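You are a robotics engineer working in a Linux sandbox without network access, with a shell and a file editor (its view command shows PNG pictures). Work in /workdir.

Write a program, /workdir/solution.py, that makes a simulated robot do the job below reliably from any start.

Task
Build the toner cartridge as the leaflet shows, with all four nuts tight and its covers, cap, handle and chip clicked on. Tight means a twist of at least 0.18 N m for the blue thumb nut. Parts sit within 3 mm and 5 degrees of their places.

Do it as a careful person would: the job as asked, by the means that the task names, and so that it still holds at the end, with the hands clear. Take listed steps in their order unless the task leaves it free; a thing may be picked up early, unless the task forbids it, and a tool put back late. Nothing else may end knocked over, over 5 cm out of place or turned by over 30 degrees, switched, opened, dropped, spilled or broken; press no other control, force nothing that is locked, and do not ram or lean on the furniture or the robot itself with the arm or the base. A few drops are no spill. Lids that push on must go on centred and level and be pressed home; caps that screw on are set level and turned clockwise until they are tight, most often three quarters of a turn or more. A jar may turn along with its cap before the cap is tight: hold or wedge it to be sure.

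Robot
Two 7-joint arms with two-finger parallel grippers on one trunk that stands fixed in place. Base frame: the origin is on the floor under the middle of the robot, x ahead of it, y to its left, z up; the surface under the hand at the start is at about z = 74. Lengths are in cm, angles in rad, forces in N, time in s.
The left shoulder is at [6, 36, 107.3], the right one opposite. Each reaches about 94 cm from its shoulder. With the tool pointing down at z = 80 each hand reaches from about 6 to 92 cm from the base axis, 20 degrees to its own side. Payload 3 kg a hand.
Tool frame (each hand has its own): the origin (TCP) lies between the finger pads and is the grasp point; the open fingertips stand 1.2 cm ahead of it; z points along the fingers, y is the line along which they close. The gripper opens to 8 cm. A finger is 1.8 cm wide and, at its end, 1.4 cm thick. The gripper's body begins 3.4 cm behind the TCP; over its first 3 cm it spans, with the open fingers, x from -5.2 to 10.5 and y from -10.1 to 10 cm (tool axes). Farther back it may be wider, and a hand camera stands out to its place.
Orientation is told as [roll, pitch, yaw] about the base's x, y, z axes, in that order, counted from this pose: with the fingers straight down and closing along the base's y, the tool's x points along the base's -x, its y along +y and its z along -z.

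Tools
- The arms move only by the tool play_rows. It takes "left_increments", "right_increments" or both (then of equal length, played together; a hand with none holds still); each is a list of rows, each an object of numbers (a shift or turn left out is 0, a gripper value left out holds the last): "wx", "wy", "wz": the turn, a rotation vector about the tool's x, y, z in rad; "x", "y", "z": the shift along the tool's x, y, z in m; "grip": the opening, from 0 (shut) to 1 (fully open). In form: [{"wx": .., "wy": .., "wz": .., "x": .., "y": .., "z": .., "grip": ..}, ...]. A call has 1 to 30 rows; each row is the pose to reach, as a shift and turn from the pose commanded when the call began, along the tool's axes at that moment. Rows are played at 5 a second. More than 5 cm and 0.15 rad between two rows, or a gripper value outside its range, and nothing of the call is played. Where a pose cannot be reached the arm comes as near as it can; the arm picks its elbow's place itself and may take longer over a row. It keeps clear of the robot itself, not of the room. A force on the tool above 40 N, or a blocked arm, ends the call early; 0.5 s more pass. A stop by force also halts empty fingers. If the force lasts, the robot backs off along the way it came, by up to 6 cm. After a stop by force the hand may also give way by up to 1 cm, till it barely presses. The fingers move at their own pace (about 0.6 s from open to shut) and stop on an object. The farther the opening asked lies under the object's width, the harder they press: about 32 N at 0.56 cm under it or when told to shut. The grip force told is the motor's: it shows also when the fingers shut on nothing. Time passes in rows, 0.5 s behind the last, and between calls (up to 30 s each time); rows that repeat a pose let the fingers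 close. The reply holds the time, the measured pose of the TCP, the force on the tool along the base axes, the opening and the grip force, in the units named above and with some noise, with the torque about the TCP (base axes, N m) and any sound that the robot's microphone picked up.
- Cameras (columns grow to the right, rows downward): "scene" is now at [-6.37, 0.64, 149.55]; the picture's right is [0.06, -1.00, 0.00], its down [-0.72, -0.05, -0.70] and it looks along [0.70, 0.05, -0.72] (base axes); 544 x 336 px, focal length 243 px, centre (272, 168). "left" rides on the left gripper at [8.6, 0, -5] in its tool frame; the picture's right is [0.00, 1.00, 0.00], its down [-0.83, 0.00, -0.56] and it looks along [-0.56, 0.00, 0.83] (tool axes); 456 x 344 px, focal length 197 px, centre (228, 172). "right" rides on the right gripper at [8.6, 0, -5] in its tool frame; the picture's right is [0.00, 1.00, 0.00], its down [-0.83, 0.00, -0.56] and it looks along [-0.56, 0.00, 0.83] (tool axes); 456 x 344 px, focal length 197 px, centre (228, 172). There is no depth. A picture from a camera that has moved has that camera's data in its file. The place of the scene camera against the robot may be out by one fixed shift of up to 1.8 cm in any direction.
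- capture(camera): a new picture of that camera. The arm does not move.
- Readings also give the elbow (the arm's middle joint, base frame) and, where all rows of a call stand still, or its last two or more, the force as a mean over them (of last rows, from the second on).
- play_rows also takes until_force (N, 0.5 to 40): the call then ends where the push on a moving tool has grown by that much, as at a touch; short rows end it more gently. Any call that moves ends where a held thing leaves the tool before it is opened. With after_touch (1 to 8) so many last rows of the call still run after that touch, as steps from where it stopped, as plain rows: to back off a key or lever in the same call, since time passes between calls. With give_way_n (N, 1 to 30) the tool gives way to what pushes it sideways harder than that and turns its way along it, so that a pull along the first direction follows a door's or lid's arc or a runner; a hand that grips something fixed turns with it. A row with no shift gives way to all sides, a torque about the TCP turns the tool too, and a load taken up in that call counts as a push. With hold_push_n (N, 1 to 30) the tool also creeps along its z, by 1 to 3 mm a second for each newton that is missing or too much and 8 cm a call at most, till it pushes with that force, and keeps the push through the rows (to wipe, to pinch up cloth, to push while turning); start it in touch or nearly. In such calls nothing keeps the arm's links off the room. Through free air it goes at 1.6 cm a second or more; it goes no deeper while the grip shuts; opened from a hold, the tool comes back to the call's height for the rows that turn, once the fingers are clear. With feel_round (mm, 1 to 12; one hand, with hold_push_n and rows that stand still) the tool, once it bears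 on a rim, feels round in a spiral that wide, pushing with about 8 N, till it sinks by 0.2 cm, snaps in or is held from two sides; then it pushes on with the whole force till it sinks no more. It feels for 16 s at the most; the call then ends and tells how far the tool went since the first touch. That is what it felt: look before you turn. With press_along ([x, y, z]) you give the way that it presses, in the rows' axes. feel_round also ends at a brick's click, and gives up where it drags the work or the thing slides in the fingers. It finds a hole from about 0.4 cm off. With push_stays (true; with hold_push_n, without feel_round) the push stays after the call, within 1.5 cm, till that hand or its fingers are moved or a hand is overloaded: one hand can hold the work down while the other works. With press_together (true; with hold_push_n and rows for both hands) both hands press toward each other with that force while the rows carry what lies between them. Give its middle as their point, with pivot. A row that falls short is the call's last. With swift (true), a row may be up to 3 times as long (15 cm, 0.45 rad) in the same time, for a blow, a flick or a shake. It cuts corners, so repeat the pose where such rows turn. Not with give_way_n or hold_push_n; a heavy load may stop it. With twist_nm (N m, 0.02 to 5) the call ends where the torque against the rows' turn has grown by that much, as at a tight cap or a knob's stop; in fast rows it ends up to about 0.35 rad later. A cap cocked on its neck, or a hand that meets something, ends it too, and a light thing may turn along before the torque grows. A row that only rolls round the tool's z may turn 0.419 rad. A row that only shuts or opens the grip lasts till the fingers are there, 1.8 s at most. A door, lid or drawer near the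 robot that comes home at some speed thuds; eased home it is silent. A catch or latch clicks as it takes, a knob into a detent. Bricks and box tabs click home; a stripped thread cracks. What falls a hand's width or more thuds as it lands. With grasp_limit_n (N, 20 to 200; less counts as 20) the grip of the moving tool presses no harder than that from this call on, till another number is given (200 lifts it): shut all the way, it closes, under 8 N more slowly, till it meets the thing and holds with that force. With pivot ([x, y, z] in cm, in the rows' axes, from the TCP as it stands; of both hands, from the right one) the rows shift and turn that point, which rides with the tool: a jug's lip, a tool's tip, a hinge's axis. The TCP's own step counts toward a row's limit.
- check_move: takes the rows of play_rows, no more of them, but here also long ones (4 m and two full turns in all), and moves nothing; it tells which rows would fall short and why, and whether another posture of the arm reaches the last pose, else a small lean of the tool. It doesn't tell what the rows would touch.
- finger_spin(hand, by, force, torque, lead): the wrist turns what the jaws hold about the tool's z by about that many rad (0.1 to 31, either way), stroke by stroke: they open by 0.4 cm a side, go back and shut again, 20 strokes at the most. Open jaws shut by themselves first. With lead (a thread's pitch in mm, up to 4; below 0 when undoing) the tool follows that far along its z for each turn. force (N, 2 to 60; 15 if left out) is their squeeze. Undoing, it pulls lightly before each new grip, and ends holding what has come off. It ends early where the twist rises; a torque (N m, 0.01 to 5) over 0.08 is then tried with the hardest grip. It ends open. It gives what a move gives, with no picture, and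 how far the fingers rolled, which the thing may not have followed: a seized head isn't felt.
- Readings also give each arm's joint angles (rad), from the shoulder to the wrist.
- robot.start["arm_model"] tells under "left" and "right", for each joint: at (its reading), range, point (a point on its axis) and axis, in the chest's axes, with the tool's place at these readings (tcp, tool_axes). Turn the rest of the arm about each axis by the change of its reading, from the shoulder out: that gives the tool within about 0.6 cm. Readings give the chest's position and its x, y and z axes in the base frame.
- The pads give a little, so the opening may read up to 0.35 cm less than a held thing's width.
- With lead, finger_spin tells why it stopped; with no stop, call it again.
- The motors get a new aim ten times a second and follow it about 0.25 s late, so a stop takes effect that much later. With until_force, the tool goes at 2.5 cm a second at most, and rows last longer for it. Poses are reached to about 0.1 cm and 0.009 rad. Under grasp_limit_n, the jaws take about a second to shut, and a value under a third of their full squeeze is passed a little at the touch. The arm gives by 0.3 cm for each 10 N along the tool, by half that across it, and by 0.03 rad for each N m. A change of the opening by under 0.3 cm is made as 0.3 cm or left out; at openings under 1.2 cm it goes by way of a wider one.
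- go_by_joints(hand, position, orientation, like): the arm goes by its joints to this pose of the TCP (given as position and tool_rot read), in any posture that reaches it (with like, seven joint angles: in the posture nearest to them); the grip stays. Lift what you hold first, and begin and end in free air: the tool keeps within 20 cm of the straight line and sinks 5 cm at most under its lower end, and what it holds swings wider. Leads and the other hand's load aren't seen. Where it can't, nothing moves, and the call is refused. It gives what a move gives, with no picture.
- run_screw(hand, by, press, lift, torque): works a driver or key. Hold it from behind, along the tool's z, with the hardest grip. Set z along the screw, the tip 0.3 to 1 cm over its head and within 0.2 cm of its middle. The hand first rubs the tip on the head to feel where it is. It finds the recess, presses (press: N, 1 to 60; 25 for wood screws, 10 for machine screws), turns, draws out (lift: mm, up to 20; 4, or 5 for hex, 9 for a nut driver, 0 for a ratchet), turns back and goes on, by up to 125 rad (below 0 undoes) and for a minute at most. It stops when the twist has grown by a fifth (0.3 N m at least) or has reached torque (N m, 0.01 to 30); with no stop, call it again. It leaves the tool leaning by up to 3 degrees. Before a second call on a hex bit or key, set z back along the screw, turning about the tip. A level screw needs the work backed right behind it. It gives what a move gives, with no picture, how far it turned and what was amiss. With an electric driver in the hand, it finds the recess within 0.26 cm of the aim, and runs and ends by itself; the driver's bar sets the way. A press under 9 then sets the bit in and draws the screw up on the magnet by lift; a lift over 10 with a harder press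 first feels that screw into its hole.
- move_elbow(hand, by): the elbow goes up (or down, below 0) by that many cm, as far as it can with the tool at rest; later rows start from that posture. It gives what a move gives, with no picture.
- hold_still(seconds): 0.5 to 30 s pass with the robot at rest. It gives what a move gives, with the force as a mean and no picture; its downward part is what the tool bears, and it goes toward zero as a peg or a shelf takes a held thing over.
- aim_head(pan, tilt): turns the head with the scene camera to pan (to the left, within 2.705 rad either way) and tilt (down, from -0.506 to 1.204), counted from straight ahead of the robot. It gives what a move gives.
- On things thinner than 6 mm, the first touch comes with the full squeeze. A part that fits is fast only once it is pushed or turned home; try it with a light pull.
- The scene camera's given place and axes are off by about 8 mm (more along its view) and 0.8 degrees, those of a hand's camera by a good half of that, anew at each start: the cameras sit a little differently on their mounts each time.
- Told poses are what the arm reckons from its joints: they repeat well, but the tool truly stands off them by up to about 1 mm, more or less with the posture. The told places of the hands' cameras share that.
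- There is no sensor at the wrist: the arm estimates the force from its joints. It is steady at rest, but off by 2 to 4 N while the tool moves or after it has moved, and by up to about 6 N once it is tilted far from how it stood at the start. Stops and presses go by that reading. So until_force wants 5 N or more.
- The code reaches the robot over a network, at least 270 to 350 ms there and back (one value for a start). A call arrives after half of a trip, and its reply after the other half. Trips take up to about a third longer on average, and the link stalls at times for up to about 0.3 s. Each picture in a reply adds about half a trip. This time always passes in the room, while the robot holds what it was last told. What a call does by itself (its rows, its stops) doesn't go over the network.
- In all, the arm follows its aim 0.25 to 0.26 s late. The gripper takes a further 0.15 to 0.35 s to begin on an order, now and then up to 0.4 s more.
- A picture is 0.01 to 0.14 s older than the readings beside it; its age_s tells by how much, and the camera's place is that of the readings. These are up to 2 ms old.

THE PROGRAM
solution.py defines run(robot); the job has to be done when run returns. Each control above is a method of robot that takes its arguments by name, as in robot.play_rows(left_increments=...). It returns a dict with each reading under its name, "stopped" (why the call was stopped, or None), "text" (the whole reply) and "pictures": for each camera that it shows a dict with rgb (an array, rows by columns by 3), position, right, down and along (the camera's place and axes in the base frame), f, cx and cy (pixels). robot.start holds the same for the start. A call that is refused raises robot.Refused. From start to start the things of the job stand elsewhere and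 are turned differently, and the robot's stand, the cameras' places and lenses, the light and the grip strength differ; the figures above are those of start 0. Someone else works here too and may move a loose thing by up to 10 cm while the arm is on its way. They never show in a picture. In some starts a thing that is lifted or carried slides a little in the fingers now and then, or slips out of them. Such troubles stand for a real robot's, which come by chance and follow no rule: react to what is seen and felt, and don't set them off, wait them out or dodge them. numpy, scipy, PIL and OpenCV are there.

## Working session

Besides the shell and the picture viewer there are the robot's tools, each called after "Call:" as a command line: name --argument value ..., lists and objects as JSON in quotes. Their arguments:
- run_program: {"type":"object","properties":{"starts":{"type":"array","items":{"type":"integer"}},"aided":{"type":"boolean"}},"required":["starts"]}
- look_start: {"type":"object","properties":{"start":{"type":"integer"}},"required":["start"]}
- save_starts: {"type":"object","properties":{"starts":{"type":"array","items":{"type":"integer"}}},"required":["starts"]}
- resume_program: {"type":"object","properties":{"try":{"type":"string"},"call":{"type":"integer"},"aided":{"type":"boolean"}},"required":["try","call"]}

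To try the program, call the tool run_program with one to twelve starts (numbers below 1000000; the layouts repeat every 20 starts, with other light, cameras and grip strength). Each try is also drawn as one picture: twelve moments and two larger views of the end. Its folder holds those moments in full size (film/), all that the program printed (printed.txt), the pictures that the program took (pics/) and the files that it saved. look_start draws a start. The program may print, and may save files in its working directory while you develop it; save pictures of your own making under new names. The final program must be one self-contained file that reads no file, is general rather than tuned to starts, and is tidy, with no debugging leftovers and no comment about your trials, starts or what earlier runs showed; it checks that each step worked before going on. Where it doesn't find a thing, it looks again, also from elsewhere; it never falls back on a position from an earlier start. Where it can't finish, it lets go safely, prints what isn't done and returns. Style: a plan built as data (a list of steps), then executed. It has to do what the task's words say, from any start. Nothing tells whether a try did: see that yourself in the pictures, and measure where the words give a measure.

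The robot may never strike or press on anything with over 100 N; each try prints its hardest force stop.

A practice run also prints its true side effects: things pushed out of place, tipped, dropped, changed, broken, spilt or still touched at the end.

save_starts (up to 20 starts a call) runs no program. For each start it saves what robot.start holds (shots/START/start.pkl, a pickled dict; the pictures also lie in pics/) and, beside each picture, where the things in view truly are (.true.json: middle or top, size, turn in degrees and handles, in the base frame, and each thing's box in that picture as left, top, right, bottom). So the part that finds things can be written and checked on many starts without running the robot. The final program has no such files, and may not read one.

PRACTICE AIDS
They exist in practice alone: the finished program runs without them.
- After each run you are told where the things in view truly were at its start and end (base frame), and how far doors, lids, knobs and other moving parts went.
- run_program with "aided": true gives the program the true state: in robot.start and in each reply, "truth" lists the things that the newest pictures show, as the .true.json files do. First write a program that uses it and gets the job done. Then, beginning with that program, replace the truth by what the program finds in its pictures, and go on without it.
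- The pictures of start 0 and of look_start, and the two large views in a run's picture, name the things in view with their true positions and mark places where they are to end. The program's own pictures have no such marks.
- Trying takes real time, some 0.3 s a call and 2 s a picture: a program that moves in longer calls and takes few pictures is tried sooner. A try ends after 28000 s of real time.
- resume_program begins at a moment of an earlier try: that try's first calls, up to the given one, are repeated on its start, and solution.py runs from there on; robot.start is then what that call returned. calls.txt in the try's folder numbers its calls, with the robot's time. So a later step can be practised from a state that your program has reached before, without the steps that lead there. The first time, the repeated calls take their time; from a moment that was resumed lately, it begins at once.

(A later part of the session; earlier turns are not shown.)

```bash
cd /workdir && wc -l src/* && cat build.py && cat src/10_geometry.py src/20_shapes.py
```

```text
  302 src/10_geometry.py
  129 src/20_shapes.py
  219 src/30_fit.py
  134 src/40_kinds.py
   93 src/45_search.py
  141 src/50_arms.py
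  191 src/60_world.py
  166 src/70_planning.py
   78 src/80_survey.py
  351 src/85_skills.py
   63 src/90_plan.py
 1867 total
import sys,glob,os
src=''.join(open(f).read() for f in sorted(glob.glob('/workdir/src/[0-9]*.py')))
for t in sys.argv[1:]: src+='\n\n'+open(t).read()
open('/workdir/solution.py','w').write(src);compile(src,'solution.py','exec');print(len(src.splitlines()),'lines')
"""Builds the toner cartridge of the leaflet with two arms.

Every thing is known by its shape and colours and is found in the pictures of the hand cameras.
PLAN, at the end, lists the steps. Lengths are in cm, angles in rad; a pose is a 4 x 4 matrix.
"""
import contextlib
import functools
import itertools
import math
from dataclasses import dataclass

import cv2
import numpy as np
from scipy import ndimage
from scipy.spatial import cKDTree
from scipy.spatial.transform import Rotation

# ---------------------------------------------------------------- poses

X, Y, Z = np.eye(3)
HALF = math.pi / 2
RANDOM = np.random.default_rng(0)


def unit(v):
    return v / np.maximum(np.linalg.norm(v, axis=-1, keepdims=True), 1e-9)


def wrap(angle):
    return (angle + math.pi) % (2 * math.pi) - math.pi


def pose(at=(0, 0, 0), turn=np.eye(3)):
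    """One pose, or many if given many places or turns."""
    at, turn = np.asarray(at, float), np.asarray(turn, float)
    out = np.tile(np.eye(4), np.broadcast_shapes(at.shape[:-1], turn.shape[:-2]) + (1, 1))
    out[..., :3, 3], out[..., :3, :3] = at, turn
    return out


def shift(x=0.0, y=0.0, z=0.0):
    return pose((x, y, z))


def spin(vector):
    return pose(turn=Rotation.from_rotvec(vector).as_matrix())


def flat(x, y, z, yaw=0.0):
    return shift(x, y, z) @ spin(Z * yaw)


def inverse(frame):
    return np.linalg.inv(frame)


def apply(frame, points):
    return np.asarray(points, float) @ frame[:3, :3].T + frame[:3, 3]


def twist(frame):
    """Shift and rotation vector of a pose."""
    return np.r_[frame[:3, 3], Rotation.from_matrix(frame[:3, :3]).as_rotvec()]


def untwist(six):
    return pose(six[..., :3]) @ spin(six[..., 3:])


def heading(frame):
    return math.atan2(frame[1, 0], frame[0, 0])


def turn_between(a, b):
    """The shortest turn that takes direction a to direction b."""
    return spin(unit(np.cross(a, b)) * math.acos(np.clip(np.dot(a, b), -1, 1)))


def slant(frame):
    """Angle between a pose's z and the vertical."""
    return np.arccos(np.clip(frame[..., 2, 2], -1, 1))


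def apart(a, b):
    """Distance and angle between two poses."""
    trace = (a[..., :3, :3] * b[..., :3, :3]).sum((-2, -1))
    return np.linalg.norm(a[..., :3, 3] - b[..., :3, 3], axis=-1), np.arccos(np.clip((trace - 1) / 2, -1, 1))


def alike(a, b, distance, angle):
    gap, turn = apart(a, b)
    return (gap < distance) & (turn < angle)


def spaced(low, high, step):
    count = max(1, int(round((high - low) / step)))
    return low + (np.arange(count) + 0.5) * (high - low) / count


def grid(*axes):
    return np.stack(np.meshgrid(*axes, indexing="ij"), -1).reshape(-1, len(axes))


def some(count, total):
    """So many indices, spread evenly over a total."""
    return np.linspace(0, total - 1, count).round().astype(int)


# ---------------------------------------------------------------- shapes

# Each paint: two tints (log red / green, log blue / green) between which it lies, how far it
# strays from them, and the range of its log brightness.
PALETTE = {
    "slate": ((-0.07, 0.045), (-0.05, 0.025), 0.025, 3.9, 5.3),
    "black": ((0.01, -0.01), (0.13, -0.17), 0.032, 0.0, 4.5),
    "grey": ((0.0, 0.0), (0.02, -0.02), 0.02, 4.15, 5.0),
    "white": ((0.025, -0.04), (0.055, -0.11), 0.028, 4.6, 6.0),
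    "cream": ((0.05, -0.11), (0.085, -0.17), 0.025, 4.3, 5.6),
    "brown": ((0.25, -0.38), (0.36, -0.56), 0.04, 4.0, 5.1),
    "yellow": ((0.1, -0.45), (0.16, -0.95), 0.05, 4.0, 5.5),
    "teal": ((-0.3, -0.04), (-0.9, -0.08), 0.05, 3.5, 5.2),
    "orange": ((0.45, -0.42), (0.66, -0.95), 0.06, 3.8, 5.4),
    "blue": ((-0.22, 0.25), (-0.5, 0.5), 0.05, 3.4, 5.3),
    "red": ((0.55, -0.08), (1.1, -0.18), 0.08, 3.3, 5.2),
    "green": ((-0.25, -0.38), (-0.46, -0.72), 0.06, 3.5, 5.3),
    "circuit": ((-0.25, -0.2), (0.15, -0.6), 0.1, 2.5, 4.8),
}
PAINTS = list(PALETTE)
DIRECTIONS = np.array([(math.sqrt(1 - z * z) * math.cos(2.4 * i), math.sqrt(1 - z * z) * math.sin(2.4 * i), z)
                       for i, z in enumerate(spaced(-1, 1, 2 / 64))])


class Shape:
    """A thing made of boxes and rods along its axes.

    lines holds the edges that show in pictures (point, direction); skin holds points of its
    surface (point, index of the paint there).
    """

    def __init__(self, paint="black", step=0.5):
        self.paint, self.step = paint, step
        self.boxes, self.rods = np.zeros((0, 2, 3)), []
        self.lines, self.skin = np.zeros((0, 6)), np.zeros((0, 4))
        self.sketches = {}

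    def line(self, a, b):
        way = unit(np.subtract(b, a, dtype=float))
        points = a + np.outer(spaced(0, math.dist(a, b), self.step), way)
        self.lines = np.r_[self.lines, np.c_[points, np.tile(way, (len(points), 1))]]
        return self

    def loop(self, xs, ys, zs):
        """The edges of a rectangle: one of the three is a number, the others are ranges."""
        corners = grid(*[np.atleast_1d(v) for v in (xs, ys, zs)])
        for a, b in ((0, 1), (1, 3), (3, 2), (2, 0)):
            self.line(corners[a], corners[b])
        return self

    def circle(self, centre, axis, radius):
        along, u, v = np.roll(np.eye(3), -axis, 0)
        angles = spaced(0, 2 * math.pi, min(self.step / radius, 0.5))[:, None]
        out = u * np.cos(angles) + v * np.sin(angles)
        return np.c_[centre + radius * out, np.cross(along, out)]

    def ring(self, centre, axis, radius):
        self.lines = np.r_[self.lines, self.circle(centre, axis, radius)]
        return self

    def coat(self, points, paint):
        self.skin = np.r_[self.skin, np.c_[points, np.full(len(points), PAINTS.index(paint or self.paint))]]

    def label(self, xs, ys, zs, paint):
        """A rectangle of another paint on one of the faces."""
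        low, high = np.array([(np.min(v), np.max(v)) for v in (xs, ys, zs)]).T
        under = ((self.skin[:, :3] > low - 0.05) & (self.skin[:, :3] < high + 0.05)).all(1)
        self.skin[under, 3] = PAINTS.index(paint)
        return self.loop(xs, ys, zs)

    def box(self, xs, ys, zs, edges="all", paint=None):
        spans = xs, ys, zs = sorted(xs), sorted(ys), sorted(zs)
        self.boxes = np.r_[self.boxes, np.array(spans, float).T[None]]
        for face in range(3):
            self.coat(grid(*[span if i == face else spaced(*span, self.step) for i, span in enumerate(spans)]), paint)
        if edges:
            self.loop(xs, ys, zs[1])
        if edges == "all":
            self.loop(xs, ys, zs[0])
            for x, y in itertools.product(xs, ys):
                self.line((x, y, zs[0]), (x, y, zs[1]))
        return self

    def rod(self, centre, axis, span, radius, rims=(0, 1), outlined=True, paint=None):
        centre, along = np.array(centre, float), np.eye(3)[axis]
        self.rods.append((centre, axis, sorted(span), radius, outlined))
        hoops = [(station, radius) for station in spaced(*sorted(span), self.step)]
        for station, size in hoops + list(itertools.product(span, spaced(0, radius, self.step))):
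            self.coat(self.circle(centre + along * station, axis, size)[:, :3], paint)
        for end in rims:
            self.ring(centre + along * span[end], axis, radius)
        return self

    def add(self, other, frame):
        """Joins another shape to this one; the frame turns it by quarter turns about z only."""
        turn = frame[:3, :3].round()
        self.boxes = np.r_[self.boxes, np.sort(apply(frame, other.boxes), axis=1)]
        for centre, axis, span, radius, outlined in other.rods:
            along = turn[:, axis]
            self.rods.append((apply(frame, centre), int(np.abs(along).argmax()),
                              sorted(np.multiply(span, along.sum())), radius, outlined))
        self.lines = np.r_[self.lines, np.c_[apply(frame, other.lines[:, :3]), other.lines[:, 3:] @ turn.T]]
        self.skin = np.r_[self.skin, np.c_[apply(frame, other.skin[:, :3]), other.skin[:, 3]]]
        return self

    def edges(self, eye):
        """Edge points and their directions, with the outlines of the rods as seen from eye."""
        lines = [self.lines]
        for centre, axis, span, radius, outlined in self.rods:
            along = np.eye(3)[axis]
            out = (eye - centre) * (1 - along)
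            near = min(radius / max(np.linalg.norm(out), 1e-6), 1.0)
            stations = centre + np.outer(spaced(*span, self.step), along)
            for side in (-1, 1) if outlined else ():
                rim = near * unit(out) + side * math.sqrt(1 - near ** 2) * np.cross(along, unit(out))
                lines.append(np.c_[stations + radius * rim, np.tile(along, (len(stations), 1))])
        return np.hsplit(np.concatenate(lines), 2)

    def hides(self, eye, points, grow=-0.03):
        """Which of the points lie behind this shape as seen from eye."""
        rays = points - eye
        rays = np.where(np.abs(rays) < 1e-9, 1e-9, rays)
        a = (self.boxes[:, 0] - grow - eye).T[..., None] / rays.T[:, None]
        b = (self.boxes[:, 1] + grow - eye).T[..., None] / rays.T[:, None]
        enter, leave = np.minimum(a, b).max(0), np.maximum(a, b).min(0)
        hidden = ((enter < leave) & (enter < 1) & (leave > 0)).any(0)
        for centre, axis, span, radius, _ in self.rods:
            across = 1 - np.eye(3)[axis]
            start, way = (eye - centre) * across, rays * across
            square = (way ** 2).sum(1) + 1e-12
            middle = -(way @ start) / square
            half = np.sqrt(np.maximum(middle ** 2 - (start @ start - (radius + grow) ** 2) / square, 0))
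            ends = (centre[axis] + np.array([[span[0] - grow], [span[1] + grow]]) - eye[axis]) / rays[:, axis]
            enter, leave = np.maximum(middle - half, ends.min(0)), np.minimum(middle + half, ends.max(0))
            hidden |= (enter < leave) & (enter < 1) & (leave > 0)
        return hidden

    def distance(self, points):
        """How far each point is from this shape; below zero inside it."""
        middles, halves = self.boxes.mean(1), (self.boxes[:, 1] - self.boxes[:, 0]) / 2
        gaps = [np.abs(points.T[:, None] - middles.T[..., None]) - halves.T[..., None]]
        for centre, axis, span, radius, _ in self.rods:
            offset = np.roll((points - centre).T, -axis, 0)
            axial = np.abs(offset[0] - (span[0] + span[1]) / 2) - (span[1] - span[0]) / 2
            gaps.append(np.array([np.hypot(offset[1], offset[2]) - radius, axial, np.minimum(axial, 0)])[:, None])
        gaps = np.concatenate(gaps, 1)
        return (np.sqrt((np.maximum(gaps, 0) ** 2).sum(0)) + np.minimum(gaps.max(0), 0)).min(0)

    def corners(self):
        """The corners of its boxes and points on the rims of its rods."""
        rims = [self.circle(centre + np.eye(3)[axis] * end, axis, radius)[:, :3]
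                for centre, axis, span, radius, _ in self.rods for end in span]
        return np.concatenate([grid(*box.T) for box in self.boxes] + rims)

    def middle(self):
        return (self.corners.min(0) + self.corners.max(0)) / 2

    def radius(self):
        return float(np.linalg.norm(np.ptp(self.corners, axis=0))) / 2

    def lowest(self, frames):
        """The height of its lowest point, at one pose or at many."""
        return (frames[..., 2, :3] @ self.corners.T).min(-1) + frames[..., 2, 3]

    def sketch(self, direction, count=64):
        """The shape as seen from one of DIRECTIONS.

        Gives points on its skin with their paints, points on its edges with their directions, and
        points just outside its outline.
        """
        if direction not in self.sketches:
            view = DIRECTIONS[direction]
            eye = self.middle + 60 * view
            skin = self.skin[RANDOM.permutation(len(self.skin))[:12 * count]]
            skin = skin[~self.hides(eye, skin[:, :3])]
            around = 0.4 * self.step * unit(np.cross(view, DIRECTIONS[some(6, 64)] + 0.01))
            inner = np.all([self.hides(eye, eye + 2 * (skin[:, :3] + off - eye), 0) for off in around], axis=0)
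            skin = skin[inner] if inner.sum() > 8 else skin
            points, ways = self.edges(eye)
            shown = ~self.hides(eye, points) & (np.abs(ways @ view) < 0.95)
            points, ways = points[shown], ways[shown]
            rarity = (np.abs(ways @ ways[some(40, len(ways))].T) > 0.9).sum(1).clip(2) ** -0.6
            drawn = np.searchsorted(np.cumsum(rarity), spaced(0, rarity.sum(), rarity.sum() / (3 * count)))
            points, ways = points[drawn], ways[drawn]
            across = unit(np.cross(ways, view)) * min(1.2 * self.step, 0.6)
            halo = np.r_[points + across, points - across]
            halo = halo[~self.hides(eye, eye + 2 * (halo - eye), 0.5 * min(self.step, 0.5))]
            edges = some(count, len(points))
            self.sketches[direction] = np.c_[skin[some(count, len(skin))], points[edges], ways[edges],
                                             halo[some(count, len(halo))]].astype(np.float32)
        return self.sketches[direction]


# ---------------------------------------------------------------- the things

TABLE, PLATE, RAIL, TIP = 74.0, 0.58, 1.5, 1.22
WALL, END_WALL = 3.6, 3.8
STUD_X, PIN_X, HOPPER_X = -2.34, 7.05, -5.27
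SLOTS = {"auger": (-5.245, 1.6), "supply": (-0.437, 1.67), "developer": (1.463, 2.06),
         "drum": (3.815, 1.9), "charge": (5.765, 2.46)}


def housing_shape():
    """x points to the rear, y to the left; the origin is under the middle of the box."""
    shape = Shape().box((-7.84, 7.84), (-14, 14), (0.06, 0.3), edges=None).loop((-7.84, 7.84), (-14, 14), 0.06)
    for xs in ((-7.84, -7.27), (-3.23, -1.49), (6.88, 7.84)):
        shape.box(xs, (-12.6, 12.6), (0, WALL - 0.03), edges="top")
    cuts = [-7.84] + [x + side for x, _ in SLOTS.values() for side in (-0.345, 0.345)] + [7.84]
    for side in (-1, 1):
        ys = (side * 12.6, side * 14)
        for front, rear in zip(cuts[::2], cuts[1::2]):
            shape.box((front, rear), ys, (0, END_WALL - 0.2), edges=None)
            shape.box((front + 0.185 * (front > -7), rear - 0.185 * (rear < 7)), ys, (3.5, END_WALL), edges="top")
        for x in cuts:
            shape.line((x, ys[1], 0 if abs(x) > 7 else 2.4), (x, ys[1], END_WALL - 0.2))
        for x, bottom in SLOTS.values():
            shape.box((x - 0.345, x + 0.345), ys, (0, bottom), edges=None)
        shape.box((2.3, 2.9), (side * 12.15, side * 12.6), (0, WALL), edges=None)
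        for x, y, top, radius in ((STUD_X, 6.2, 5.45, 0.3), (STUD_X, 13.3, 5.9, 0.3),
                                  (PIN_X, 13.3, 4.65, 0.25), (7.3, 9, 4.0, 0.25)):
            shape.rod((x, side * y, 0), 2, (WALL, top), radius, (), False, "white" if top > 5 else None)
    shape.box((-9.43, -7.84), (7.85, 11.2), (0.06, 1.53)).box((-8.9, -8.56), (8.84, 10.22), (1.53, 2.3), edges=None)
    return shape.label(-7.84, (-8.8, 0.3), (0.75, 3.1), "white")


def roller_shape(paint, radius, core=None):
    """A roller along x; an auger has a core, and flights out to the radius."""
    shape = Shape(paint).rod((0, 0, 0), 0, (-11.78, 11.78), core or radius, () if core else (0, 1))
    for side in (-1, 1):
        shape.rod((0, 0, 0), 0, (side * 11.78, side * 12.5), 0.5, rims=(1,), paint="white")
        shape.rod((0, 0, 0), 0, (side * 12.5, side * 13.88), 0.3, rims=(1,), paint="white")
    return shape


def bar_shape():
    shape = Shape("white", 0.3).box((-7.55, 7.55), (-0.7, 0.7), (0, 0.79))
    for z in (0, 0.79):
        shape.ring((-2.65, 0, z), 2, 0.335).ring((6.74, 0, z), 2, 0.29)
    return shape


def lid_shape():
    shape = Shape("black", 0.4).box((-12.42, 12.42), (-2.57, 2.27), (0.4, 0.8), edges="top")
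    shape.box((-12, 12), (-1.9, 1.9), (0, 0.4), edges=None).label((-11.42, -5.4), (-1.6, 1.43), 0.82, "white")
    for side in (-1, 1):
        shape.box((side * 2.8, side * 3.2), (-0.5, 0.5), (0.8, 1.6))
    return shape.rod((8.8, 0, 0), 2, (0.8, 1.63), 0.9, rims=(1,)).ring((8.8, 0, 1.63), 2, 0.63)


def metering_shape():
    shape = Shape("white", 0.4).box((-12.28, 12.28), (-0.7, 0.7), (0, 0.58))
    shape.box((-11.8, 11.8), (0.7, 2.71), (0, 0.16), edges="top", paint="brown")
    return shape.ring((-6.2, 0, 0.58), 2, 0.335).ring((6.2, 0, 0.58), 2, 0.335)


def guard_shape():
    shape = Shape("orange", 0.4).box((-12.2, 12.2), (-2.64, 2.64), (0, 0.26), edges="top")
    shape.box((-2.97, 2.97), (-0.3, 0.2), (0.26, 1.95))
    return shape.ring((-9, 2.09, 0.26), 2, 0.29).ring((9, 2.09, 0.26), 2, 0.29)


def nut_shape():
    shape = Shape("blue", 0.2).rod((0, 0, 0), 2, (0.5, 1.5), 1.3).rod((0, 0, 0), 2, (0, 0.5), 0.7, rims=(0,))
    return shape.ring((0, 0, 1.5), 2, 0.31).ring((0, 0, 0), 2, 0.31)


def cap_shape():
    return Shape("red", 0.2).rod((0, 0, 0), 2, (0, 1.42), 1.29).ring((0, 0, 0), 2, 0.95)


def chip_shape():
    shape = Shape("cream", 0.2).box((-1.29, 1.29), (-0.56, 0.56), (0, 1.48))
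    return shape.label((-1.2, 1.2), (-0.47, 0.47), 1.48, "circuit")


def handle_shape():
    shape = Shape("green", 0.3).box((-3.55, 3.55), (-0.74, 0.74), (2.05, 2.75))
    for side in (-1, 1):
        shape.box((side * 2.4, side * 3.58), (-0.78, 0.78), (0, 2.05))
    return shape


def mat_shape():
    return Shape("slate", 0.7).box((-5.47, 5.47), (-14, 14), (0.03, PLATE))


def tray_shape():
    shape = Shape("slate", 0.8).box((-15.97, 15.97), (-13.46, 13.46), (0.03, PLATE))
    for x in (-7, 7):
        shape.box((x - 0.38, x + 0.38), (-12.95, 12.95), (PLATE, RAIL), edges="top")
    for x in (-12.5, -3.5, 3.5, 12.5):
        shape.box((x - 0.38, x + 0.38), (-12.35, -9.2), (PLATE, RAIL), edges="top")
    return shape


def rack_shape():
    shape = Shape("slate", 0.8).box((-15.96, 15.96), (-13.42, 13.42), (0.03, PLATE))
    for x in (-13.2, 13.2):
        shape.box((x - 0.4, x + 0.4), (-12.8, 12.8), (PLATE, 2.9), edges="top")
    return shape


def leaflet_shape():
    """A board wider than the leaflet, to keep clear of."""
    return Shape("white", 2.0).box((0, 0.6), (-32, 32), (0, 30), edges=None)


@functools.lru_cache(maxsize=None)
def hand_shape(opening, whole=True):
    """A hand with its camera and wrist, or only what that camera sees of it, in the tool frame."""
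    shape = Shape("black", 1.0).box((-2.1, 2.1), (-10.3, 10.3), (-5.5, -3.3))
    for side in (-1, 1):
        inner = side * opening / 2
        shape.box((-0.9, 0.9), (inner, inner + side * 1.4), (-0.6, TIP), edges=None)
        shape.box((-1.0, 1.0), (inner + side * 0.8, inner + side * 2.0), (-1.4, -0.6), edges=None)
        shape.box((-1.1, 1.1), (inner + side * 0.8, inner + side * 2.6), (-3.6, -1.4), edges=None)
    if whole:
        shape.box((-2.1, 2.1), (-10.3, 10.3), (-10.5, -5.5)).box((-5.35, 0), (-1.8, 1.8), (-8.5, -4.45))
        shape.box((2, 11.15), (-1.5, 1.5), (-8.5, -4.75)).rod((0, 0, 0), 2, (-26, -10.5), 5.2, rims=())
    return shape
```

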